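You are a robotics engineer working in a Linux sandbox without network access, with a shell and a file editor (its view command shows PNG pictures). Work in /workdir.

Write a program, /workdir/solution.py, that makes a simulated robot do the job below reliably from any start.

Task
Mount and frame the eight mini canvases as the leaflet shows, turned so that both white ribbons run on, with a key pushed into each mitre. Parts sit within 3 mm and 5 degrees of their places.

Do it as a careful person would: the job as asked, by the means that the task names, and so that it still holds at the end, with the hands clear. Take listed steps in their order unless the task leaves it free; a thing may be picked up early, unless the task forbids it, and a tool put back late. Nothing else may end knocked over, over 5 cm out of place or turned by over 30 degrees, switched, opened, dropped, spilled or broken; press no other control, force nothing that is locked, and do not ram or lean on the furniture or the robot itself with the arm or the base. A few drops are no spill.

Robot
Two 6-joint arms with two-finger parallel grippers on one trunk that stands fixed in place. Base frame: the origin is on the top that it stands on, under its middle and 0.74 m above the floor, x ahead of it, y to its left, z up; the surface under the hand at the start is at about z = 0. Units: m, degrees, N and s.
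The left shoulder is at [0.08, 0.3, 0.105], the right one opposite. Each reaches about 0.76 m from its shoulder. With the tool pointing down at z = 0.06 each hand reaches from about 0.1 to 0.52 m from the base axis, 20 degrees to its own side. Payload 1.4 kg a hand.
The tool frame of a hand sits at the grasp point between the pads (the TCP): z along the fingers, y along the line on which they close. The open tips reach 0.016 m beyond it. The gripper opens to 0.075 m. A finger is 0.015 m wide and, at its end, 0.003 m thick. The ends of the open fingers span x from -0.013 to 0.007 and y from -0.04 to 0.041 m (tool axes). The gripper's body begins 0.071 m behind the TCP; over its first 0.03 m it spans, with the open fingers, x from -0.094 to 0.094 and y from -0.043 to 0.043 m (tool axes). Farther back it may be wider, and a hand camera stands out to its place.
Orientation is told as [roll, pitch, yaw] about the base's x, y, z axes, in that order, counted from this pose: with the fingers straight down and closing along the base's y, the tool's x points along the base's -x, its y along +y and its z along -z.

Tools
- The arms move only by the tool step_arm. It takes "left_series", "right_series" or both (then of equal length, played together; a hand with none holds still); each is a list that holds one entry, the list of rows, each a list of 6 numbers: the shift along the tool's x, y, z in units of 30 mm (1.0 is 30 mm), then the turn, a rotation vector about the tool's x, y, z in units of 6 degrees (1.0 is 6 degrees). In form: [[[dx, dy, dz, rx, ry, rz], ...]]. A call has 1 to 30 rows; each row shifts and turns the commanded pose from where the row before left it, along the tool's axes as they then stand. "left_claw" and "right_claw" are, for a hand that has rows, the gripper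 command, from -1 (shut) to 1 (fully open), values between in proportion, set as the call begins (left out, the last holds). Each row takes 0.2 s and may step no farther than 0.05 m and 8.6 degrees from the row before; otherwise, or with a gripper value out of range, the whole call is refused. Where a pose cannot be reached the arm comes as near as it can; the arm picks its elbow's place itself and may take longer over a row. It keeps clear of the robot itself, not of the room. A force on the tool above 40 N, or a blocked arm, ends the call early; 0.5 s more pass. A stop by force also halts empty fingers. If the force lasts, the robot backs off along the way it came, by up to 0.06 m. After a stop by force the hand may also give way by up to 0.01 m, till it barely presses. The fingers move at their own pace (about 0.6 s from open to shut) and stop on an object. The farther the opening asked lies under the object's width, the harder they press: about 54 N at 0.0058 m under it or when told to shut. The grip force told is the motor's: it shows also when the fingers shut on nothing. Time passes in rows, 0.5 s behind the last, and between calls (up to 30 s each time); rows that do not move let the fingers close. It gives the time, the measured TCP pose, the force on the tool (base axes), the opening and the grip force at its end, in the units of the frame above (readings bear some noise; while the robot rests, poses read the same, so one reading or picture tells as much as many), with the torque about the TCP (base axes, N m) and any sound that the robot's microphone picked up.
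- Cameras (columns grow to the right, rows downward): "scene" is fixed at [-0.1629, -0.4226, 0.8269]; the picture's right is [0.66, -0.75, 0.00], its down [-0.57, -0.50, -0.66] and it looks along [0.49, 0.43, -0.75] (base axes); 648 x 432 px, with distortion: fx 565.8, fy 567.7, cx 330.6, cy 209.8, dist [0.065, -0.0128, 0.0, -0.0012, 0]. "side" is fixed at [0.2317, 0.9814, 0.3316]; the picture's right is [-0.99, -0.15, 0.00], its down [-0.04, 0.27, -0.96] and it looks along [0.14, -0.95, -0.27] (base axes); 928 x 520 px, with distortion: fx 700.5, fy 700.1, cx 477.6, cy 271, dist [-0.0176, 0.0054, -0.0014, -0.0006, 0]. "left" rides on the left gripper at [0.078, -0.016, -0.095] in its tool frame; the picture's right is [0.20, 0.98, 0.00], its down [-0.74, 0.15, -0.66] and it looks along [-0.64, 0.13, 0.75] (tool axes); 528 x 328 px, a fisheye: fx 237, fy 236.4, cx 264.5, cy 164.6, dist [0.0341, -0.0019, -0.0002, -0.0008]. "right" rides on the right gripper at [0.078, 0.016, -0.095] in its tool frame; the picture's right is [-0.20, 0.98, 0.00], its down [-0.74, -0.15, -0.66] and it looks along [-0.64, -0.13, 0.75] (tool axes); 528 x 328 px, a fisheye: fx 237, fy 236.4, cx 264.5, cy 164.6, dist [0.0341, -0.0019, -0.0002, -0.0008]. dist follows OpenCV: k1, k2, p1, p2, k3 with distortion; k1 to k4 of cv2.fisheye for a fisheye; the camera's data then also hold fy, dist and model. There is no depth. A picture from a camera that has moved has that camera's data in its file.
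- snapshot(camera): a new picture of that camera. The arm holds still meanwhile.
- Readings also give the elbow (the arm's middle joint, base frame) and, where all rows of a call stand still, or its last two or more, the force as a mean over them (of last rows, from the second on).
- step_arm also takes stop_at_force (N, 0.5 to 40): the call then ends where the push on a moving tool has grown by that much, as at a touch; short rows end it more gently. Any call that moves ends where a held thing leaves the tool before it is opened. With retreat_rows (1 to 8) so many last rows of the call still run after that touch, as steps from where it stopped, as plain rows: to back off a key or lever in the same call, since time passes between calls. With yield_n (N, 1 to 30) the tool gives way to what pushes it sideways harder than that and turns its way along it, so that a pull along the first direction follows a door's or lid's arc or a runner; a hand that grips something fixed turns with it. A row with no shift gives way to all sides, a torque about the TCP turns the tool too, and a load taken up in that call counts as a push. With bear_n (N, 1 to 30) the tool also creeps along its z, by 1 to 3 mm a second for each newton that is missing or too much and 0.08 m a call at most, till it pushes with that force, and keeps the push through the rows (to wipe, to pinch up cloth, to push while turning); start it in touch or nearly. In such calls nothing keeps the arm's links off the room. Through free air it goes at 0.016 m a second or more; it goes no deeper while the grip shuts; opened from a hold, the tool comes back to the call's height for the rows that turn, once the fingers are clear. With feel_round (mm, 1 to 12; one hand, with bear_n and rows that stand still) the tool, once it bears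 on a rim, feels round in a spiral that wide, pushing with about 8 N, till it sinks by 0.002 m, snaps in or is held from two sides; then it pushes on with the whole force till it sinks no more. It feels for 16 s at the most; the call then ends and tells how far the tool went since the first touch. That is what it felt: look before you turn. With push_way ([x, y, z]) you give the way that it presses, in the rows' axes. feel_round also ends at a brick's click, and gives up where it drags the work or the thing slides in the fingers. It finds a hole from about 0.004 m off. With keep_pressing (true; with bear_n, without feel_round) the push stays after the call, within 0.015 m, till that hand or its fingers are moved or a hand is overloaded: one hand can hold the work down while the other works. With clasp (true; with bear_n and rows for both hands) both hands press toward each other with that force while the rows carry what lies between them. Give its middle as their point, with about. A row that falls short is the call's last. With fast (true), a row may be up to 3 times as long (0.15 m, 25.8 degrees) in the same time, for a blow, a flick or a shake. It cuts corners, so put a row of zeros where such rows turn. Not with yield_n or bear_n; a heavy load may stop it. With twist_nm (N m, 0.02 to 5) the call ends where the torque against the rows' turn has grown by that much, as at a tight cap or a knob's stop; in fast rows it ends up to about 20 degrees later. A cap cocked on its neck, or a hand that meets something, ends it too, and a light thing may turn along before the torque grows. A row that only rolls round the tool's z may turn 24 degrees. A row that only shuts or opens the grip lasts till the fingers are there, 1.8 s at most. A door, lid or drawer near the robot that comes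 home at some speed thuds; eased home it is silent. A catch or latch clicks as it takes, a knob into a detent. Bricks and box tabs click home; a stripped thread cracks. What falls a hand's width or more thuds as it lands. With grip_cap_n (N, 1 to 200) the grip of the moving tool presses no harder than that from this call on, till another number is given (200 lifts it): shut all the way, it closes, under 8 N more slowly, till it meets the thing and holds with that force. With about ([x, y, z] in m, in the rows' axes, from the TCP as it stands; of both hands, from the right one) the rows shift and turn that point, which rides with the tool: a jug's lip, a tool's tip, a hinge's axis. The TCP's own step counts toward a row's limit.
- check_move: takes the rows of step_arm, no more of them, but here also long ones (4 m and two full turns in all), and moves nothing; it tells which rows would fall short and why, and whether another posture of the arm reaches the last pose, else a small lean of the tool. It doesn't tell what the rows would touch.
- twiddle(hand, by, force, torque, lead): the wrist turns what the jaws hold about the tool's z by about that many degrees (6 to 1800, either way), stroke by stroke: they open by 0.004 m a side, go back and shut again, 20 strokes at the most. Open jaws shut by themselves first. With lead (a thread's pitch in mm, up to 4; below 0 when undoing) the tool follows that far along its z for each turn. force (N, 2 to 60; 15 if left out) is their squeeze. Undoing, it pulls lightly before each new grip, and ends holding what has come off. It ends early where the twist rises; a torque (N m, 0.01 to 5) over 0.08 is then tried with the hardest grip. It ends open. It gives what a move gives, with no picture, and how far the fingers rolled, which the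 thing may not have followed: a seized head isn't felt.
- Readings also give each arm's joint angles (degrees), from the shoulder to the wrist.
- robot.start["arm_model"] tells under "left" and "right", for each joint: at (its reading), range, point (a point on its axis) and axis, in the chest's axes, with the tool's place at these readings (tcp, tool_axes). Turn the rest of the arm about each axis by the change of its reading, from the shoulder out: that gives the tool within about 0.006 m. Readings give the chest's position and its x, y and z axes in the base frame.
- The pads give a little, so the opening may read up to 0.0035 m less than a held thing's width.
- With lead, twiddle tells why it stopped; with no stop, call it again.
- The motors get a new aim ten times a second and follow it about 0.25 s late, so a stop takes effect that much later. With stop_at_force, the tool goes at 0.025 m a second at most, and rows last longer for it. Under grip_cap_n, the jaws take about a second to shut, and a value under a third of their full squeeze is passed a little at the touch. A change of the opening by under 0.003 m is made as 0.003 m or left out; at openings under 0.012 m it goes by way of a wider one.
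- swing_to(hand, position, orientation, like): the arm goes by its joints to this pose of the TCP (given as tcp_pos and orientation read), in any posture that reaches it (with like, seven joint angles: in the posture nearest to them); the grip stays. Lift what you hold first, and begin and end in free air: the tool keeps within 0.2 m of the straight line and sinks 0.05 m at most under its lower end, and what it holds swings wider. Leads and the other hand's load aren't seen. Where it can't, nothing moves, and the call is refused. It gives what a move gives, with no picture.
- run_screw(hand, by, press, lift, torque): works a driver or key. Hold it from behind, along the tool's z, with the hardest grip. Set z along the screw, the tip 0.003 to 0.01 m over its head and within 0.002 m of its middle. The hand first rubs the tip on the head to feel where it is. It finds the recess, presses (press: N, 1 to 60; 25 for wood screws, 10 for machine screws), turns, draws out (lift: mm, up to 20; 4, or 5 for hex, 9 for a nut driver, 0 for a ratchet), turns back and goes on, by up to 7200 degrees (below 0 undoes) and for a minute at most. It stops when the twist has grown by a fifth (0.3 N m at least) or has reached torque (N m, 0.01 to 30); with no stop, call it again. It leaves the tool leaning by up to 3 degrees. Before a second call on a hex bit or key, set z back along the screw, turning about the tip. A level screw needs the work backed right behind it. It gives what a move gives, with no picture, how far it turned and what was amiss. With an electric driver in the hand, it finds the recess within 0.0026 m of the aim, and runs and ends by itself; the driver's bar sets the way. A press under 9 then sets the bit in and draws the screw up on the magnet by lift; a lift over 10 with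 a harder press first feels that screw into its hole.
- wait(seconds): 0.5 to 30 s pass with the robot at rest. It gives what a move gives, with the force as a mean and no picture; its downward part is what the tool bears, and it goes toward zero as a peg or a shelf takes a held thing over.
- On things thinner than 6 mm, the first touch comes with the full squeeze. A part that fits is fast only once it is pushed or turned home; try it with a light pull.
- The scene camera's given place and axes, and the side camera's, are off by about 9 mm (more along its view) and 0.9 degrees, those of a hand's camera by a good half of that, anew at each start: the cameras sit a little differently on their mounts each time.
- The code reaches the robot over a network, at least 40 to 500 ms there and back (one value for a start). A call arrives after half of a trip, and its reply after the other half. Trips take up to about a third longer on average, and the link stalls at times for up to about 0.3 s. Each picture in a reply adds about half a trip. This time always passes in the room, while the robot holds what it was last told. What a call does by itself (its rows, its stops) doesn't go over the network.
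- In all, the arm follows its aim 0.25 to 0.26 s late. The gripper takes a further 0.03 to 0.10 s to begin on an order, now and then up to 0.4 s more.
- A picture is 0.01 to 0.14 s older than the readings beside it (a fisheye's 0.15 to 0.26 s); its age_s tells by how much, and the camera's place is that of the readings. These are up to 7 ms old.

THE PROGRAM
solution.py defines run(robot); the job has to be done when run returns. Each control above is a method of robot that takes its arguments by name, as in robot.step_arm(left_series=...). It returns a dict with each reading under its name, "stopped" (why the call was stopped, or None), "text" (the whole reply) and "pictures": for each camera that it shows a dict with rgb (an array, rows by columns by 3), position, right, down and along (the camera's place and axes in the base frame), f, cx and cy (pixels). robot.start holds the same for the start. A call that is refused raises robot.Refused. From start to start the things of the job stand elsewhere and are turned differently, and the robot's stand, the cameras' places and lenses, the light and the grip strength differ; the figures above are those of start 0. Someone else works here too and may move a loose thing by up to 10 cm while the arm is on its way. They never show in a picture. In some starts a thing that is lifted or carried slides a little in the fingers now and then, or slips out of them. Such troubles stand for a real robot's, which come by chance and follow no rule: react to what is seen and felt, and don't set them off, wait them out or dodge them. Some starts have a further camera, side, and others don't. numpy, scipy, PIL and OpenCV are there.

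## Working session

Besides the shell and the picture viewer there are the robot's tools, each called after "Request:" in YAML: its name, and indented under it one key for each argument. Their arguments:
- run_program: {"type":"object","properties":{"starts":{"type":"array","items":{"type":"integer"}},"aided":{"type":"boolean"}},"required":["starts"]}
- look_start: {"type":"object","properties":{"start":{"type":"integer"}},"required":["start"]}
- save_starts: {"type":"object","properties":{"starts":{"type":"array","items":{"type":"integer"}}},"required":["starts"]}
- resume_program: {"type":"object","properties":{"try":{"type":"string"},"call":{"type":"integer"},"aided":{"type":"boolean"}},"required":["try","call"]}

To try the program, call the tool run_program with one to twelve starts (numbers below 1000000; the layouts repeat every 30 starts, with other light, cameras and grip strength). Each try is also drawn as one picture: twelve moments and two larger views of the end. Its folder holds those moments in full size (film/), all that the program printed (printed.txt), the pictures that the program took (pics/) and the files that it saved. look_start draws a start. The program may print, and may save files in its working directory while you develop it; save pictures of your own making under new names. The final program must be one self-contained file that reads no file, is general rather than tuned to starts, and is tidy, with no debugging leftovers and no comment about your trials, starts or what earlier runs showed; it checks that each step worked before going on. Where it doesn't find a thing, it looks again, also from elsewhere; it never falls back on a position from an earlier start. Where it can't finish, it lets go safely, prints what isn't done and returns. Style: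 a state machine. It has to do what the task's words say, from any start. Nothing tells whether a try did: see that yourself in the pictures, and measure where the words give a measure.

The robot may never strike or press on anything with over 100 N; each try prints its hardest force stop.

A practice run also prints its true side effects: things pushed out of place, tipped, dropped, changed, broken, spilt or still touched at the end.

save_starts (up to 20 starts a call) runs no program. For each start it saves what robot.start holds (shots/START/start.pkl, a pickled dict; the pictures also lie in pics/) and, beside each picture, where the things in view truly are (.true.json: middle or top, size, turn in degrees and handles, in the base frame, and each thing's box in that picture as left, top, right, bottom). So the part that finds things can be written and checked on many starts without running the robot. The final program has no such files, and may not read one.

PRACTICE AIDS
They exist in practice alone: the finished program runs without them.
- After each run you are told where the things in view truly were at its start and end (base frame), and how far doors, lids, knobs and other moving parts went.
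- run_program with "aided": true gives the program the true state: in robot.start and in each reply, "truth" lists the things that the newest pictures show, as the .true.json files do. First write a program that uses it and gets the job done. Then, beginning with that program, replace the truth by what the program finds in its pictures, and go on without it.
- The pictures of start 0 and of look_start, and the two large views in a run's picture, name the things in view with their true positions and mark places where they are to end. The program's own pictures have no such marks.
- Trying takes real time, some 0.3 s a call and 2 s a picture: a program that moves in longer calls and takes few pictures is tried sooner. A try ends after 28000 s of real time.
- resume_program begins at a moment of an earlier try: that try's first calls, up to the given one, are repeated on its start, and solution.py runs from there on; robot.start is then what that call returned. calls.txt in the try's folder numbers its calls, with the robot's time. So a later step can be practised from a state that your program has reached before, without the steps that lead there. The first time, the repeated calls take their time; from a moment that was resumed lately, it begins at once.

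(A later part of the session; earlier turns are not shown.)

Request:
run_program:
  starts: [6,19,8,10]

```text
start 6: the program ran to its end; ended at 877 s after 478 calls; force stops 1, the hardest at 40 N; side effects: none; picture: runs/023_start6/film.png
truly, at the start (base frame, m): long frame bar middle [0.465, -0.025, 0.01], turned -90.0 degrees; long frame bar middle [0.517, -0.031, 0.01], turned 88.0 degrees; short frame bar middle [0.322, 0.186, 0.01], turned 1.0 degrees; short frame bar middle [0.594, -0.381, 0.01], turned -23.0 degrees; bow-tie key middle [0.473, 0.26, 0.009], turned 122.0 degrees; bow-tie key middle [0.444, -0.274, 0.009], turned -2.0 degrees; bow-tie key middle [0.509, 0.307, 0.009], turned -79.0 degrees; bow-tie key middle [0.429, -0.355, 0.009], turned 61.0 degrees; purple mini canvas middle [0.099, 0.013, 0.008], turned -35.0 degrees; blue mini canvas middle [0.491, 0.19, 0.008], turned -31.0 degrees; teal mini canvas middle [0.357, -0.354, 0.008], turned 97.0 degrees; green mini canvas middle [0.285, 0.263, 0.008], turned -72.0 degrees; pink mini canvas middle [0.492, 0.385, 0.008], turned 101.0 degrees; red mini canvas middle [0.214, -0.408, 0.008], turned 161.0 degrees; orange mini canvas middle [0.146, 0.18, 0.008], turned 119.0 degrees; yellow mini canvas middle [0.158, -0.196, 0.008], turned 113.0 degrees
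truly, at the end (base frame, m): long frame bar middle [0.402, -0.025, 0.024], turned -90.0 degrees; long frame bar middle [0.237, -0.025, 0.024], turned 90.0 degrees; short frame bar middle [0.32, -0.173, 0.024], turned 180.0 degrees; short frame bar middle [0.32, 0.123, 0.024], turned 0.0 degrees; bow-tie key middle [0.399, -0.169, 0.033], turned -135.0 degrees; bow-tie key middle [0.399, 0.12, 0.033], turned -45.0 degrees; bow-tie key middle [0.24, 0.12, 0.033], turned -135.0 degrees; bow-tie key middle [0.24, -0.169, 0.033], turned 135.0 degrees; purple mini canvas middle [0.099, 0.013, 0.008], turned -35.0 degrees; blue mini canvas middle [0.491, 0.19, 0.008], turned -31.0 degrees; teal mini canvas middle [0.357, -0.354, 0.008], turned 97.0 degrees; green mini canvas middle [0.285, 0.263, 0.008], turned -72.0 degrees; pink mini canvas middle [0.492, 0.385, 0.008], turned 101.0 degrees; red mini canvas middle [0.214, -0.408, 0.008], turned 161.0 degrees; orange mini canvas middle [0.146, 0.18, 0.008], turned 119.0 degrees; yellow mini canvas middle [0.158, -0.196, 0.008], turned 113.0 degrees
All canvases, bars and keys are in place.

start 19: the program ran to its end; ended at 1405 s after 979 calls; force stops 0; side effects: none; picture: runs/023_start19/film.png
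truly, at the start (base frame, m): long frame bar middle [0.468, -0.004, 0.01], turned -89.0 degrees; long frame bar middle [0.515, 0.026, 0.01], turned 90.0 degrees; short frame bar middle [0.203, 0.217, 0.01], turned -180.0 degrees; short frame bar middle [0.334, -0.196, 0.01], turned 179.0 degrees; bow-tie key middle [0.325, 0.232, 0.009], turned 106.0 degrees; bow-tie key middle [0.358, -0.249, 0.009], turned 132.0 degrees; bow-tie key middle [0.517, 0.259, 0.009], turned -107.0 degrees; bow-tie key middle [0.465, -0.328, 0.009], turned -25.0 degrees; purple mini canvas middle [0.385, -0.371, 0.008], turned -61.0 degrees; blue mini canvas middle [0.418, 0.288, 0.008], turned 139.0 degrees; teal mini canvas middle [0.596, -0.276, 0.008], turned -71.0 degrees; green mini canvas middle [0.253, 0.31, 0.008], turned 105.0 degrees; pink mini canvas middle [0.513, 0.342, 0.008], turned -82.0 degrees; red mini canvas middle [0.216, -0.269, 0.008], turned 49.0 degrees; orange mini canvas middle [0.61, 0.301, 0.008], turned -74.0 degrees; yellow mini canvas middle [0.151, -0.029, 0.008], turned 36.0 degrees
truly, at the end (base frame, m): long frame bar middle [0.402, 0.025, 0.024], turned -90.0 degrees; long frame bar middle [0.237, 0.025, 0.024], turned 90.0 degrees; short frame bar middle [0.32, 0.172, 0.024], turned 0.0 degrees; short frame bar middle [0.32, -0.123, 0.024], turned 180.0 degrees; bow-tie key middle [0.399, 0.169, 0.033], turned 135.0 degrees; bow-tie key middle [0.129, 0.567, 0.007], turned -119.0 degrees; bow-tie key middle [0.241, 0.17, 0.033], turned -135.0 degrees; bow-tie key middle [0.24, -0.12, 0.033], turned 135.0 degrees; purple mini canvas middle [0.385, -0.371, 0.008], turned -61.0 degrees; blue mini canvas middle [0.418, 0.288, 0.008], turned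 139.0 degrees; teal mini canvas middle [0.596, -0.276, 0.008], turned -71.0 degrees; green mini canvas middle [0.253, 0.31, 0.008], turned 105.0 degrees; pink mini canvas middle [0.513, 0.342, 0.008], turned -82.0 degrees; red mini canvas middle [0.216, -0.269, 0.008], turned 49.0 degrees; orange mini canvas middle [0.61, 0.301, 0.008], turned -74.0 degrees; yellow mini canvas middle [0.151, -0.029, 0.008], turned 36.0 degrees
Not done: key

start 8: the program ran to its end; ended at 1011 s after 558 calls; force stops 0; side effects: none; picture: runs/023_start8/film.png
truly, at the start (base frame, m): long frame bar middle [0.466, -0.117, 0.01], turned -93.0 degrees; long frame bar middle [0.517, -0.125, 0.01], turned 90.0 degrees; short frame bar middle [0.199, 0.091, 0.01], turned -4.0 degrees; short frame bar middle [0.247, -0.332, 0.01], turned -178.0 degrees; bow-tie key middle [0.394, 0.086, 0.009], turned 123.0 degrees; bow-tie key middle [0.298, -0.505, 0.009], turned -86.0 degrees; bow-tie key middle [0.46, 0.224, 0.009], turned 66.0 degrees; bow-tie key middle [0.445, -0.482, 0.009], turned 152.0 degrees; purple mini canvas middle [0.347, -0.436, 0.008], turned -22.0 degrees; blue mini canvas middle [0.481, 0.142, 0.008], turned -88.0 degrees; teal mini canvas middle [0.487, -0.406, 0.008], turned -42.0 degrees; green mini canvas middle [0.207, 0.166, 0.008], turned 54.0 degrees; pink mini canvas middle [0.603, 0.168, 0.008], turned -7.0 degrees; red mini canvas middle [0.393, -0.353, 0.008], turned -160.0 degrees; orange mini canvas middle [0.307, 0.171, 0.008], turned -23.0 degrees; yellow mini canvas middle [0.133, -0.439, 0.008], turned -95.0 degrees
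truly, at the end (base frame, m): long frame bar middle [0.402, -0.125, 0.024], turned -90.0 degrees; long frame bar middle [0.237, -0.125, 0.024], turned 90.0 degrees; short frame bar middle [0.32, -0.273, 0.024], turned -180.0 degrees; short frame bar middle [0.32, 0.022, 0.024], turned 0.0 degrees; bow-tie key middle [0.399, 0.02, 0.033], turned 135.0 degrees; bow-tie key middle [0.399, -0.269, 0.033], turned 45.0 degrees; bow-tie key middle [0.24, 0.019, 0.033], turned 45.0 degrees; bow-tie key middle [0.24, -0.27, 0.033], turned -45.0 degrees; purple mini canvas middle [0.347, -0.436, 0.008], turned -22.0 degrees; blue mini canvas middle [0.481, 0.142, 0.008], turned -88.0 degrees; teal mini canvas middle [0.487, -0.406, 0.008], turned -42.0 degrees; green mini canvas middle [0.207, 0.166, 0.008], turned 54.0 degrees; pink mini canvas middle [0.603, 0.168, 0.008], turned -7.0 degrees; red mini canvas middle [0.393, -0.353, 0.008], turned -160.0 degrees; orange mini canvas middle [0.307, 0.171, 0.008], turned -23.0 degrees; yellow mini canvas middle [0.133, -0.439, 0.008], turned -95.0 degrees
All canvases, bars and keys are in place.

start 10: the program ran to its end; ended at 987 s after 511 calls; force stops 0; side effects: none; picture: runs/023_start10/film.png
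truly, at the start (base frame, m): long frame bar middle [0.471, -0.022, 0.01], turned -92.0 degrees; long frame bar middle [0.517, -0.025, 0.01], turned 90.0 degrees; short frame bar middle [0.338, 0.203, 0.01], turned 1.0 degrees; short frame bar middle [0.417, -0.342, 0.01], turned 86.0 degrees; bow-tie key middle [0.515, 0.291, 0.009], turned 151.0 degrees; bow-tie key middle [0.531, -0.346, 0.009], turned 163.0 degrees; bow-tie key middle [0.153, 0.146, 0.009], turned 114.0 degrees; bow-tie key middle [0.304, -0.374, 0.009], turned 77.0 degrees; purple mini canvas middle [0.29, -0.254, 0.008], turned -100.0 degrees; blue mini canvas middle [0.452, 0.268, 0.008], turned 175.0 degrees; teal mini canvas middle [0.486, -0.241, 0.008], turned -9.0 degrees; green mini canvas middle [0.067, 0.144, 0.008], turned -119.0 degrees; pink mini canvas middle [0.496, 0.192, 0.008], turned 73.0 degrees; red mini canvas middle [0.246, -0.419, 0.008], turned 107.0 degrees; orange mini canvas middle [0.187, 0.219, 0.008], turned 150.0 degrees; yellow mini canvas middle [0.109, -0.027, 0.008], turned -132.0 degrees
truly, at the end (base frame, m): long frame bar middle [0.403, -0.025, 0.024], turned -90.0 degrees; long frame bar middle [0.238, -0.026, 0.024], turned 90.0 degrees; short frame bar middle [0.32, 0.122, 0.024], turned 0.0 degrees; short frame bar middle [0.321, -0.173, 0.024], turned -180.0 degrees; bow-tie key middle [0.241, 0.119, 0.033], turned 45.0 degrees; bow-tie key middle [0.241, -0.171, 0.033], turned -44.0 degrees; bow-tie key middle [0.4, 0.12, 0.033], turned 135.0 degrees; bow-tie key middle [0.4, -0.17, 0.033], turned -135.0 degrees; purple mini canvas middle [0.29, -0.254, 0.008], turned -100.0 degrees; blue mini canvas middle [0.452, 0.268, 0.008], turned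 175.0 degrees; teal mini canvas middle [0.486, -0.241, 0.008], turned -9.0 degrees; green mini canvas middle [0.067, 0.144, 0.008], turned -119.0 degrees; pink mini canvas middle [0.496, 0.192, 0.008], turned 73.0 degrees; red mini canvas middle [0.246, -0.419, 0.008], turned 107.0 degrees; orange mini canvas middle [0.187, 0.219, 0.008], turned 150.0 degrees; yellow mini canvas middle [0.109, -0.027, 0.008], turned -132.0 degrees
All canvases, bars and keys are in place.
```

```bash
cd /workdir && ls runs | tail -20 && grep -n -E "TIPPED|FORGET|roll|Not done|force" runs/023_start19/out.txt | head -60
```

```text
021_start0
021_start29
021_start63
021_start76
022_start103
022_start108
022_start114
022_start66
022_start71
022_start77
022_start79
022_start80
022_start82
022_start86
022_start88
022_start95
023_start10
023_start19
023_start6
023_start8
33:[41 105s] choose -> approach short bar (0.202 0.216 0.000 y-179 t0) left cost 11.79 pitch 11 STAGE (0.118 -0.159 0.014 y149 t62) sb0 roll2 
38:[52 128s] bring -> set_down short bar (0.122 0.516 0.051 y-95 t62) left cost 14.54 pitch 4 STAGE (0.123 0.518 0.014 y-94 t62) sb0 roll2 
40:[57 137s] TIPPED short bar 1 (0.109 0.518 0.000 y-94 t0)
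41:[57 137s] choose -> approach short bar (0.109 0.518 0.000 y-94 t0) left cost 10.92 pitch 10 STAGE (0.085 -0.051 0.010 y90 t48) sb0 roll3 
46:[68 158s] bring -> set_down short bar (0.082 -0.051 0.051 y89 t47) left cost 10.87 pitch 10 STAGE (0.085 -0.051 0.010 y90 t48) sb0 roll3 
48:[73 166s] TIPPED short bar 2 (0.102 -0.051 0.000 y90 t0)
49:[73 166s] choose -> approach long bar (0.469 -0.003 0.000 y-88 t0) right cost 13.20 pitch 23 STAGE (0.369 -0.299 0.014 y-159 t62) sb0 roll2 
54:[85 195s] bring -> set_down long bar (0.535 -0.355 0.045 y122 t60) right cost 13.96 pitch 21 STAGE (0.542 -0.356 0.014 y122 t62) sb0 roll2 
56:[90 204s] TIPPED long bar 3 (0.526 -0.364 -0.000 y121 t0)
57:[90 204s] choose -> approach key (0.323 0.232 0.000 y107 t0) left cost 9.83 pitch 5 STAGE (0.169 0.035 0.008 y-21 t46) sb0 roll2 
62:[101 233s] bring -> set_down key (0.171 0.036 0.048 y-20 t46) left cost 9.81 pitch 5 STAGE (0.169 0.035 0.008 y-21 t46) sb0 roll2 
64:[106 243s] TIPPED key 1 (0.175 0.047 0.000 y-21 t0)
65:[106 243s] choose -> approach key (0.360 -0.249 0.000 y-47 t0) right cost 10.17 pitch 5 STAGE (0.167 0.104 0.008 y11 t46) sb0 roll2 
70:[117 271s] bring -> set_down key (0.165 0.103 0.050 y10 t46) right cost 10.16 pitch 5 STAGE (0.167 0.104 0.008 y11 t46) sb0 roll2 
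72:[122 279s] TIPPED key 1 (0.166 0.096 0.000 y10 t0)
73:[122 279s] FORGET short bar 2 (0.099 -0.050 -0.000 y90 t0)
75:[122 279s] FORGET long bar 3 (0.526 -0.364 -0.000 y121 t0)
77:[122 279s] FORGET key 1 (0.175 0.047 -0.000 y-21 t0)
79:[122 279s] FORGET key 1 (0.166 0.096 0.000 y10 t0)
82:[124 286s]    found key (0.175 0.047 0.000 y159 t0) fallen roll 1
83:[124 286s]    found key (0.168 0.088 0.004 y9 t36) fallen roll 0
84:[124 286s]    found short bar (0.099 -0.050 -0.000 y-90 t0) fallen roll 0
86:[124 286s]    slot short bar roll 0 0.0+-2.0
88:[126 294s]    found long bar (0.527 -0.363 0.000 y122 t0) fallen roll 3
112:[164 353s]    slot short bar roll 0 0.0+2.0
118:[168 361s]    slot short bar roll 0 2.0+1.0
120:[168 361s] choose -> approach long bar (0.526 -0.364 0.000 y122 t0) right cost 11.33 pitch 10 STAGE (0.469 -0.060 0.010 y-89 t48) sb0 roll3 
125:[181 386s] bring -> set_down long bar (0.460 -0.108 0.042 y-88 t45) right cost 11.31 pitch 11 STAGE (0.464 -0.103 0.010 y-87 t48) sb0 roll3 
136:[192 408s]    slot long bar roll 0 0.0+1.0
143:[197 416s]    found long bar (0.484 -0.205 0.021 y-90 t5) fallen roll 3
154:[205 434s] choose -> approach long bar (0.484 -0.205 0.021 y-90 t5) right cost 11.37 pitch 10 STAGE (0.469 -0.060 0.010 y-89 t48) sb1 roll3 
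157:[213 447s] choose -> approach long bar (0.486 -0.208 0.029 y-90 t2) right cost 11.41 pitch 10 STAGE (0.469 -0.060 0.010 y-89 t48) sb2 roll3 
160:[218 455s]    found long bar (0.493 -0.154 -0.000 y90 t0) fallen roll 0
165:[220 460s]    slot long bar roll 0 0.0+1.0
189:[254 513s]    slot long bar roll 0 1.0+1.0
203:[273 534s] choose -> approach short bar (0.099 -0.050 -0.000 y90 t0) left cost 11.82 pitch 15 STAGE (0.085 -0.051 0.014 y90 t62) sb0 roll2 
205:[277 545s]    slot short bar roll 2 2.0+1.0
212:[287 564s] bring -> set_down short bar (0.097 0.523 0.054 y-79 t61) left cost 14.65 pitch 11 STAGE (0.097 0.528 0.014 y-79 t62) sb0 roll2 
214:[292 573s] choose -> approach short bar (0.083 0.524 0.000 y-79 t0) left cost 10.92 pitch 10 STAGE (0.085 -0.051 0.010 y90 t48) sb0 roll3 
219:[303 597s] bring -> set_down short bar (0.085 -0.052 0.050 y90 t47) left cost 10.88 pitch 10 STAGE (0.085 -0.051 0.010 y90 t48) sb0 roll3 
225:[310 611s]    slot short bar roll 0 0.0+2.0
229:[313 617s]    slot short bar roll 0 2.0+1.0
254:[359 683s]    slot long bar roll 0 1.0+1.0
259:[362 689s]    slot long bar roll 0 2.0+1.0
462:[914 1302s] choose -> approach key (0.175 0.047 0.000 y160 t0) left cost 10.33 pitch 20 STAGE (0.168 0.025 0.011 y163 t64) sb0 roll1 (9s)
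469:[928 1338s] bring -> set_down key (0.165 0.095 0.051 y142 t64) left cost 10.28 pitch 20 STAGE (0.165 0.093 0.011 y142 t64) sb0 roll1 
```

```bash
cd /workdir && wc -l src/* && cat src/l_job.py
```

```text
   110 src/a_geometry.py
    76 src/b_kinematics.py
   375 src/c_vision.py
   164 src/d_shapes.py
   206 src/e_arm.py
    82 src/f_belief.py
   168 src/g_scene.py
   326 src/h_planner.py
   116 src/i_hands.py
   208 src/j_views.py
   244 src/k_finder.py
   496 src/l_job.py
  2571 total
# --------------------------------------------------------------------------------------
# The job, as a state machine: each state is a method that returns the next one
# --------------------------------------------------------------------------------------

# How a part goes in: the height over its seat at which it may first touch, how closely it is aimed, how far the
# shoulder then dips it, the height under which it has entered, and how far outside its seat it is aimed.
Entry = collections.namedtuple("Entry", "touch tolerance depth entered wide")
ENTRIES = {"canvas": Entry(0.0083, 0.0006, 0.0045, 0.0065, 0), "key": Entry(0.010, 0.0003, 0.0045, 0.0082, 0),
           "first bar": Entry(0.017, 0.0006, 0.006, 0.0148, 0), "last bar": Entry(0.020, 0.0007, 0.008, 0.0148, 0.0017)}
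AIM_OFFSETS = np.array([(0, 0), (0, 0), (0, 0.7), (0, -0.7), (0.6, 0), (-0.6, 0)]) * MM
AIM_HEIGHT = 0.0045
BOARD_PLAY = spread((0.4, 0.4, 0), (0, 0, 0.08))  # how far a push may shift the board in its jig
SEAT_PLAY = spread((0.12, 0.12, 0.02), (0.01, 0.01, 0.04))  # and a part on its seat
FULL_SQUEEZE, LIGHT_SQUEEZE = 200, 12  # a key that is not held by its ends would be squeezed out
EASY = 1.5  # the cost of a carry beyond which a detour is weighed
HARD = 2.5  # and beyond which awkward grips are
SLOT_LOOKS, MOST_SETBACKS, MOST_STATES = 4, 12, 2000


class Job:
    """`part` is the part being dealt with, `carry` the plan for it and `stage` the kind of part whose turn it is."""

    def __init__(self, robot):
        self.scene = Scene(robot)
        self.survey = self.part = self.carry = None
        self.stage, self.looks_left, self.misses = "canvas", 14, 0
        self.dropped = set()

    def run(self):
        state = self.wake
        for _ in range(MOST_STATES):
            try:
                state = state()
            except Interrupted:
                state = self.recover
            if state is None:
                break
        self.finish()

    @property
    def arm(self):
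        return self.carry.arm

    # Getting to know the room

    def wake(self):
        scene = self.scene
        for arm in scene.arms:
            mounted = scene.find_mount(arm, Picture(scene.robot.start["pictures"][arm.name]))
            arm.resume()
            park(scene, arm)
            if not mounted:
                arm.set_fingers(FULL_OPENING)
                scene.find_mount(arm, scene.snapshot(arm))
        self.survey = Survey(scene)
        return self.find_board

    def find_board(self):
        scene, survey = self.scene, self.survey
        for looks in range(24):
            if looks % 8 == 0:
                survey.want(np.array([0.33, 0]), 0.25)
            arm = survey.move_on(scene.arms)
            view = View(scene, arm, scene.snapshot(arm))
            T, score = view.guess_board()
            if score > 0.55:
                scene.board.assume(T, lying(15, 4))
                if scene.observe(arm, view.picture, [scene.board], least=0.55):
                    return self.calibrate
                scene.board.pose = None
            survey.note(view)
            if score > 0.45:
                survey.want(T[:3, 3], 0.1)
        return None

    def calibrate(self):
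        """Each hand looks at the board, which ties the arms' true poses to it."""
        for arm in sorted(self.scene.arms, key=lambda arm: -abs(arm.q - PARKED).max()):
            self.survey.wanted[:] = 0
            self.survey.want(self.scene.board.pose[:3, 3], 0.1)
            self.take_in(self.survey.move_on([arm]))
        self.survey.want(self.scene.board.pose[:3, 3], 0.35)
        return self.search

    def search(self):
        if not self.looks_left or all(part.pose is not None for part in self.scene.parts):
            return self.choose
        self.looks_left -= 1
        self.take_in(self.survey.move_on(self.scene.arms))
        return self.search

    def take_in(self, arm, doubted=()):
        """Takes a picture, forgets the parts that are not where they were, and finds unknown ones.

        Gives the parts that the picture confirms. Those that are `doubted` are checked more closely.
        """
        scene, picture = self.scene, self.scene.snapshot(arm)
        for part, leeway in doubted:
            scene.recheck(arm, picture, part, leeway)
        seen = set(scene.observe(arm, picture, scene.nearby(arm, 0.3)))
        view = View(scene, arm, picture)
        for part, _ in doubted:
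            if scene.seat_under(part, 8, 10) is None and not Finder(view, part).agrees():
                seen.discard(part)
            elif part not in seen:
                seen.update(scene.observe(arm, picture, [part], least=0.25))
        for part in scene.nearby(arm, 0.3)[1:]:
            part.absences = 0 if part in seen else part.absences + Finder(view, part).is_gone()
            if part.absences > (0 if part.seat is None else 2):
                self.lose(part)
        for part in reversed(scene.parts):
            if part.pose is None and Finder(view, part).find(part in self.dropped):
                seen.add(part)
            if part in seen and part in self.dropped and part.material == "bar" and part.slot_votes < 3:
                Finder(view, part).orient_bar()
        self.survey.note(view)
        self.survey.note_leaflet(view)
        return seen

    def lose(self, part, fallen=False):
        """Forgets where a part is, and calls for a search round its last place.

        One that has fallen may be mistaken for others of its kind, or may have knocked them over.
        """
        self.survey.want(self.scene.board.pose[:3, 3], 0.35, 0.02)
        self.survey.want(part.place()[:3, 3], 0.08)
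        if fallen or part.seat is not None or part.setbacks > 1:
            self.dropped.update(other for other in self.scene.parts if other.name == part.name)
        if part.holder:
            part.holder.load = None
        part.pose = part.holder = part.seat = None
        part.absences = part.slot_votes = 0
        part.slot_looks = SLOT_LOOKS * (part in self.dropped and part.material == "bar")
        self.looks_left = 8

    # Deciding what to do next

    def plan(self, part, detour=False):
        """The easiest carry for a part: to a seat or, where that is hard or a detour is asked for, to a free spot."""
        spots = functools.cache(lambda: self.survey.free_spots(part))
        for awkward in (False, True):
            planner = Planner(self.scene, part, self.scene.free_seats(part), awkward)
            carry = planner.direct()
            if detour or carry.cost > EASY + part.detours:
                staged = planner.by_way_of(*spots())
                carry = staged if detour or staged.cost + part.detours < carry.cost else carry
            if part.holder or carry.cost < HARD - 0.5 * part.setbacks:
                break
        return carry

    def choose(self):
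        """Canvases, then bars, then keys. Within a stage, what lies on other things is first, then what is easiest."""
        todo = [part for part in self.scene.parts if part.seat is None]
        if not todo or todo[0].kind != self.stage:
            return self.inspect
        todo = [part for part in todo if part.kind == self.stage and part.setbacks < MOST_SETBACKS]
        if not todo:
            return None
        missing = [part for part in todo if part.pose is None and part in self.dropped and part.setbacks < 4]
        known = [part for part in todo if part.pose is not None and not missing]
        known.sort(key=lambda part: (lies_flat(part.pose) or part.setbacks > 5,
                                     Planner(self.scene, part, self.scene.free_seats(part)).direct().cost + part.setbacks))
        for self.part in known:
            if self.part.slot_looks and self.part.slot_votes < 0.9:
                return self.examine
            self.carry = self.plan(self.part)
            if np.isfinite(self.carry.cost):
                return self.approach
        for part in missing or todo:
            part.setbacks += 3
            if part.pose is not None:
                self.lose(part)
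            elif part.setbacks > 3:
                self.dropped.add(part)
                part.slot_looks = SLOT_LOOKS * (part.material == "bar")
        self.survey.want(self.scene.board.pose[:3, 3], 0.45, 0.3)
        self.looks_left = 12
        return self.search

    def examine(self):
        """Only the slots in its ends tell which way up a dropped bar lies."""
        part = self.part
        part.slot_looks -= 1
        self.survey.wanted[:] = 0
        self.survey.want(apply(part.pose, ((-1) ** part.slot_looks * (part.size[0] - 0.015), 0, 0)), 0.02)
        self.take_in(self.survey.move_on(self.scene.arms))
        return self.search if part.pose is None else self.choose

    # Taking a part

    def grip_pose(self):
        return self.part.pose @ self.carry.grip

    def clearance(self, opening):
        """How much room the hand has on its way down to the part."""
        q = self.arm.joints(pick_poses(self.grip_pose()))
        return -1 if np.isnan(q).any() else Room(self.scene, self.arm, [self.part]).gaps(q, opening).min()

    def approach(self):
        """Goes over the part and makes sure that it is still there."""
        scene, arm, part, planned = self.scene, self.arm, self.part, self.part.pose
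        park(scene, scene.other(arm))
        arm.resume()
        opening = grip_width(part, self.carry.grip) + PICK_GAP
        if self.clearance(opening) < 0.004:
            opening += NARROW_GAP - PICK_GAP
        travel(scene, arm, arm.joints(pick_poses(self.grip_pose())[0]), opening)
        scene.belief.loosen(part, FALLEN / 9 if planned[2, 3] > 0.002 else lying(1, 1))
        if part not in self.take_in(arm, [(part, lying(6, 0.8 / part.size[0] ** 0.7))]):
            part.setbacks += 1
            if part.pose is not None:
                self.lose(part)
            return self.search
        part.seat = scene.seat_under(part, 1.5, 2)
        if part.seat is not None:
            return self.choose
        change = to_vector(inv(planned) @ part.pose)
        if max(np.linalg.norm(change[:3]) / 0.012, np.linalg.norm(change[3:]) / (8 * DEG)) > 1 \
                or self.clearance(opening) < TIGHT_GAP / 2:
            part.setbacks += 1
            return self.choose
        return self.descend

    def descend(self):
        """Brings the open fingers round the part, in two steps where there is little room."""
        scene, arm, part = self.scene, self.arm, self.part
        if self.clearance(grip_width(part, self.carry.grip) + PICK_GAP) < 0.006:
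            arm.glide(self.grip_pose() @ shift(z=-0.02), 0.4)
            look(scene, arm)
        _, near, there = pick_poses(self.grip_pose())
        arm.follow(np.vstack([arm.line(near), arm.line(there, near)]), 0.4)
        tolerance = np.array((2, 3, 1.5) if part.kind == "key" else (3, 3, 2)) * MM
        for tries in range(4):
            scene.belief.loosen(part, lying(0.5, 0.5))
            if part not in self.take_in(arm, [(part, lying(3, 0.4 / part.size[0] ** 0.7))]):
                break
            error = to_vector(inv(self.grip_pose()) @ arm.tool())
            if (abs(error[:3]) < tolerance * (1 + tries * (0.3 if self.carry.seat is None else 0.1))).all():
                return self.grip
            arm.glide(self.grip_pose() @ shift(*-0.3 * error[:3]), 0.25, free=False)
        part.setbacks += 1
        self.rise(arm)
        return self.search

    def grip(self):
        arm, part = self.arm, self.part
        opening = arm.opening
        most = grip_width(part, self.carry.grip)
        least = most if is_square(part, self.carry.grip) else 0.55 * min(most, 2 * part.size[1])
        arm.shut(LIGHT_SQUEEZE if part.kind == "key" and not is_square(part, self.carry.grip) else FULL_SQUEEZE)
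        if not least - 0.0025 < arm.opening + PAD_GIVE < most + 0.0025:
            arm.set_fingers(opening)
            self.rise(arm)
            self.scene.belief.loosen(part, lying(4, 4))
            part.setbacks += 1
            return self.choose
        attach(arm, part)
        self.misses = 0
        return self.lift

    def rise(self, arm, height=0.05):
        """Goes straight up or, where the arm is too short for that, back along the fingers."""
        try:
            arm.glide(shift(z=height) @ arm.tool(), 0.4, free=False)
        except NoWay:
            arm.glide(arm.tool() @ shift(z=-height), 0.4, free=False)

    def lift(self):
        if self.carry.seat is not None and miss(self.part, self.seat_error()) < 0.002:
            return self.ease_in
        self.rise(self.arm)
        look(self.scene, self.arm)
        return self.bring

    # Bringing it to its place

    def bring(self):
        """Carries the part over its goal, planned anew for the way it sits in the fingers."""
        scene, part = self.scene, self.part
        arm, carry = part.holder, self.plan(part, detour=self.misses >= len(AIM_OFFSETS))
        if not np.isfinite(carry.cost):
            part.setbacks += 1
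            self.put_down(arm)
            return self.search
        self.carry, held = carry, part.pose
        travel(scene, arm, arm.joints(place_poses(carry.goal @ inv(held))[0]))
        look(scene, arm)
        if np.linalg.norm(to_vector(inv(held) @ part.pose) / np.repeat((0.003, 4 * DEG), 3)) > 1:
            return self.bring
        return self.set_down if carry.seat is None else self.aim

    def set_down(self):
        """Leaves the part on a free spot, to be taken again with a better grip or by the other hand.

        One that is tilted there tips over its lowest edge once the fingers are drawn back.
        """
        arm, part, goal = self.arm, self.part, self.carry.goal
        near, there = (shift(z=z - SPOT_HEIGHT) @ goal @ inv(part.pose) for z in (0.012, -0.0015))
        arm.follow(np.vstack([arm.line(near), arm.line(there, near)]), 0.3, free=False)
        T, way, (_, half, height) = part.place(), int(np.sign(goal[2, 1].round(3))), part.size
        self.let_go(arm)
        T = flat(*apply(T, (0, -way * half, 0))[:2], np.arctan2(T[1, 0], T[0, 0])) @ shift(y=-way * height / 2)
        part.lay(part.roll + way)
        part.assume(T, lying(4, 2))
        part.detours = 0 if way else part.detours + 1
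        part.setbacks += part.detours > 2
        if way:
            part.slot_votes, part.slot_looks = 2 * (part.roll % 2), SLOT_LOOKS * (part.material == "bar")
            arm.glide(arm.tool() @ shift(z=-0.03), 0.2, free=False)
        self.rise(arm)
        self.take_in(arm)
        return self.search if part.pose is None else self.choose

    def let_go(self, arm):
        part, opening = arm.load, arm.finger_gap() + RELEASE_GAP
        detach(arm, spread(0.5, 0.5))
        arm.set_fingers(opening)
        return part

    def put_down(self, arm):
        """Lowers a part that can go nowhere till it rests on what is under it."""
        part = arm.load
        points = np.vstack(skin(part.shape, 150)[:2])
        T = resting(part.place()[None].copy(), points, Room(self.scene, arm).low)[0]
        with contextlib.suppress(Interrupted):
            arm.glide(T @ inv(part.pose), 0.3, free=False)
        if arm.load:
            self.let_go(arm)
            self.lose(part, fallen=True)
        self.rise(arm)

    # Putting it on

    def seat_pose(self, part, seat):
        """Where a seat is. A key's goes with the two bars that form its slot."""
        T = self.scene.board.pose @ seat
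        bars = [bar for bar in self.scene.parts if part.kind == "key" and bar.material == "bar"
                and bar.seat is not None and box_distance(T[None, :3, 3], [bar.box()])[0] < 0.01]
        shifts = [to_vector(inv(T) @ bar.pose @ inv(bar.seat) @ seat) for bar in bars]
        return T @ from_vector(np.mean(shifts, 0)) if bars else T

    def seat_error(self):
        return to_vector(inv(self.seat_pose(self.part, self.carry.seat)) @ self.part.place())

    def entry(self):
        """A bar that goes between others has to pass their mitres before it gets to its dowels."""
        if self.part.material != "bar":
            return ENTRIES[self.part.kind]
        placed = {bar.kind for bar in self.scene.parts if bar.material == "bar" and bar.seat is not None}
        return ENTRIES["last bar" if placed - {self.part.kind} else "first bar"]

    def has_entered(self):
        """Goes by the highest corner, less what the pictures leave unsure of the tilt."""
        error = self.seat_error()
        return error[2] + max(abs(error[[4, 3]]) @ self.part.size[:2] - 0.001, 0) < self.entry().entered

    def aim(self):
        """Holds the part just over its seat, corrects by sight till it would land right, and dips it."""
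        arm, part, entry = self.arm, self.part, self.entry()

        def target():
            return self.seat_pose(part, self.carry.seat) @ shift(*AIM_OFFSETS[self.misses] + (0, entry.wide), entry.touch)

        arm.follow(np.vstack([arm.line(target() @ shift(z=0.016) @ inv(part.pose)), above(arm, target(), AIM_HEIGHT)]), 0.25)
        arm.resume()
        for nudges in range(10):
            look(self.scene, arm)
            error, rates, angle = landing(arm, target())
            height = (inv(target()) @ part.place())[2, 3]
            if miss(part, error) < entry.tolerance * (1 + nudges / 10) or nudges == 9:
                break
            change = best_nudge(part, error, rates)
            change[1] = -0.3 * DEG * (height < 0.002)
            arm.nudge(change)
        dip(arm, angle * (height + entry.depth) / height if height > 0.001 else DEG)
        look(self.scene, arm, YIELD)
        return self.ease_in

    def push(self, goal):
        """Drives the part toward a pose in its seat's axes, and looks where it has got to."""
        scene, part = self.scene, self.part
        self.arm.glide(self.seat_pose(part, self.carry.seat) @ goal @ inv(part.pose), 0.15, free=False)
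        placed = [other for other in scene.parts if other.seat is not None]
        scene.belief.jolt([scene.board] + placed, BOARD_PLAY)
        for other in placed:
            scene.belief.loosen(other, SEAT_PLAY)
        look(scene, self.arm, YIELD)

    def ease_in(self):
        """Pushes gently till the part has entered. One that was aimed wide first slides inward over its dowels."""
        for inward, down in [(0.0035, 0.004)] * (self.entry().wide > 0) + [(0, 0.009)]:
            if not self.has_entered():
                self.push(shift(y=-inward, z=self.seat_error()[2] - down))
        return self.press if self.has_entered() else self.withdraw

    def press(self):
        """Pushes the part home. A bar that jams is let go, since pulling it out would lift the board."""
        for pushes in range(4):
            self.push(shift(z=-0.003 * (pushes + 1)))
            if self.seat_error()[2] < 0.0012 + 0.0004 * pushes:
                return self.release
            if not self.has_entered():
                return self.withdraw
        return self.release if self.part.material == "bar" and self.part.setbacks < 4 else self.withdraw

    def withdraw(self):
        """Lifts a part that does not go in, to be aimed anew."""
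        arm, part, entry = self.arm, self.part, self.entry()
        if part.kind == "key" and self.seat_error()[2] > 0.6 * entry.touch:
            correct_distance(part, entry.touch - 0.3 * MM - self.seat_error()[2])
        self.misses += 1
        self.rise(arm, entry.touch + 0.008 - self.seat_error()[2])
        if self.misses % 3:
            return self.aim
        part.setbacks += 1
        self.rise(arm, 0.025)
        return self.bring

    def release(self):
        arm, part = self.arm, self.part
        self.let_go(arm)
        part.seat = self.carry.seat
        self.rise(arm, PLACE_HOVER)
        self.check_seats(arm, [part])
        return self.search if part.pose is None else self.choose

    # Checking

    def check_seats(self, arm, parts):
        """Gives the parts that a look confirms. One that is seen off its seat twice running has to be done again."""
        scene = self.scene
        seen = self.take_in(arm, [(part, spread(2, 0.25 / part.size[0] ** 0.7)) for part in parts])
        for part in [part for part in parts if part in seen and part.seat is not None]:
            part.doubts = (scene.seat_under(part, 2.5, 4) is None) * (part.doubts + 1)
            if part.doubts == 1:
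                part.assume(scene.board.pose @ part.seat, spread(0.5, 0.5), scene.board)
                seen.discard(part)
            elif part.doubts:
                part.seat, part.doubts = None, 0
                part.setbacks += 2
        return seen

    def inspect(self):
        """After each stage, all that has been put on is looked over."""
        scene = self.scene
        unseen = {part for part in scene.parts if part.seat is not None}
        for looks in range(6):
            if unseen and (looks < 4 or any(part.doubts for part in unseen)):
                self.survey.wanted[:] = 0
                for part in unseen:
                    self.survey.want(part.pose[:3, 3], 0.03)
                unseen -= self.check_seats(self.survey.move_on(scene.arms), unseen)
                unseen = {part for part in unseen if part.seat is not None}
        todo = [part for part in scene.parts if part.seat is None]
        if not todo:
            return None
        self.stage = todo[0].kind
        return self.choose

    # When a move has been cut short

    def recover(self):
        """Finds out whether the part is still held, gets the hand clear, and goes on from there."""
        scene = self.scene
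        for arm in scene.arms:
            arm.resume()
        if self.survey is None or scene.board.pose is None:
            self.looks_left -= 1
            return None if self.looks_left < 0 else self.find_board if self.survey else self.wake
        if self.part:
            self.part.setbacks += 1
            self.misses += 1
        for arm in scene.arms:
            if arm.has_dropped():
                self.lose(arm.load, fallen=True)
            if arm.tool()[2, 3] < 0.07:
                with contextlib.suppress(Interrupted):
                    self.rise(arm, 0.04)
            if arm.load and arm.load.setbacks < MOST_SETBACKS:
                return self.bring
            if arm.load:
                self.put_down(arm)
        return self.search

    def finish(self):
        for arm in self.scene.arms:
            with contextlib.suppress(Interrupted):
                if arm.load:
                    self.put_down(arm)
                park(self.scene, arm)
        left = [part.name for part in self.scene.parts if part.seat is None]
        print("Not done: " + ", ".join(left) if left else "All canvases, bars and keys are in place.")


def run(robot):
    Job(robot).run()
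```

```bash
cd /workdir && sed -n 455,760p runs/023_start19/out.txt | cut -c1-210 | grep -v "^   *obs" | head -220
```

```text
[895 1277s] withdraw -> aim  
[904 1285s] aim -> ease_in [-0.58 -0.49  9.88 -0.57  0.00  0.61] m5 n2 [-3.   0.5  5. ] 
[906 1287s]    push [0.  0.  0.9] [-0.19 -0.56  9.88 -0.71 -0.27  0.20] [ 1.9 -0.9 12.1]
[906 1287s] ease_in -> withdraw [-0.19 -0.56  9.88 -0.71 -0.27  0.20] m5 n0 [ 1.9 -0.9 12.1] 
[908 1290s] withdraw -> bring  
[910 1296s] bring -> set_down key (0.130 0.563 0.042 y61 t1) left cost 1.50 pitch 9 STAGE (0.127 0.565 0.003 y61 t0) sb12 
[914 1302s] set_down -> choose  
[914 1302s] choose -> approach key (0.175 0.047 0.000 y160 t0) left cost 10.33 pitch 20 STAGE (0.168 0.025 0.011 y163 t64) sb0 roll1 (9s)
[919 1326s]    mitres long bar 23
[919 1326s] approach -> descend [ -0.80  -1.45 -52.55   0.27  -1.02  -0.17] 
[923 1330s]    mitres long bar 24
[923 1330s] descend -> grip [ 0.19  0.03 -0.27  0.18 -0.28 -0.21] 
[924 1332s] grip -> lift 0.023 
[926 1334s] lift -> bring  
[928 1338s] bring -> set_down key (0.165 0.095 0.051 y142 t64) left cost 10.28 pitch 20 STAGE (0.165 0.093 0.011 y142 t64) sb0 roll1 
[933 1347s]    mitres long bar 2
[933 1347s] set_down -> choose  
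[933 1347s] choose -> approach key (0.172 0.104 0.000 y142 t0) left cost 0.02 pitch 0 seat (0.399 0.170 0.028 y-45 t0) sb0 
[936 1352s]    mitres long bar 29
[936 1352s] approach -> descend [  0.64   0.64 -50.40   0.38  -0.36   0.19] 
[938 1354s] descend -> grip [ 0.50  1.19 -0.69 -0.23  0.19 -0.37] 
[939 1356s] grip -> lift 0.023 
[941 1358s] lift -> bring  
[944 1367s] bring -> aim key (0.399 0.171 0.070 y-45 t1) left cost 0.02 pitch 0 seat (0.399 0.170 0.028 y-44 t0) sb0 
[953 1376s] aim -> ease_in [-0.06 -0.18  9.95  0.72  0.41  0.83] m0 n2 [-3.8  1.5  2.6] 
[955 1378s]    push [0.  0.  0.9] [ 0.11 -0.11  9.69  0.32 -0.18 -0.22] [0.8 1.  8.6]
[955 1378s] ease_in -> withdraw [ 0.11 -0.11  9.69  0.32 -0.18 -0.22] m0 n0 [0.8 1.  8.6] 
[956 1379s] withdraw -> aim  
[963 1386s] aim -> ease_in [-0.22 -0.19  9.70 -0.06  0.32 -0.44] m1 n1 [-3.2  0.1  4.2] 
[965 1388s]    push [0.  0.  0.7] [-0.10 -0.23  9.74  0.27 -0.25 -0.22] [ 3.1  0.8 11.3]
[965 1388s] ease_in -> withdraw [-0.10 -0.23  9.74  0.27 -0.25 -0.22] m1 n0 [ 3.1  0.8 11.3] 
[966 1389s] withdraw -> aim  
[973 1395s] aim -> ease_in [-0.59  0.16  5.73  0.10  0.45  0.06] m2 n1 [-1.6  0.3  1.7] 
[973 1395s] ease_in -> press [-0.59  0.16  5.73  0.10  0.45  0.06] m2 n0 [-1.6  0.3  1.7] 
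[975 1397s]    push [ 0.  0. -3.] [-0.45 -0.05  0.24  0.32  0.24 -0.02] [0.3 1.1 6. ]
[975 1397s] press -> release [-0.45 -0.05  0.24  0.32  0.24 -0.02] m2 n0 [0.3 1.1 6. ] 
[978 1400s]    mitres long bar 18
[978 1400s] release -> choose [-0.34 -0.11  0.29  0.34  0.11 -0.11] m2 n0 [-0.7 -0.7 -1.8] 
[978 1400s] choose -> None  
```

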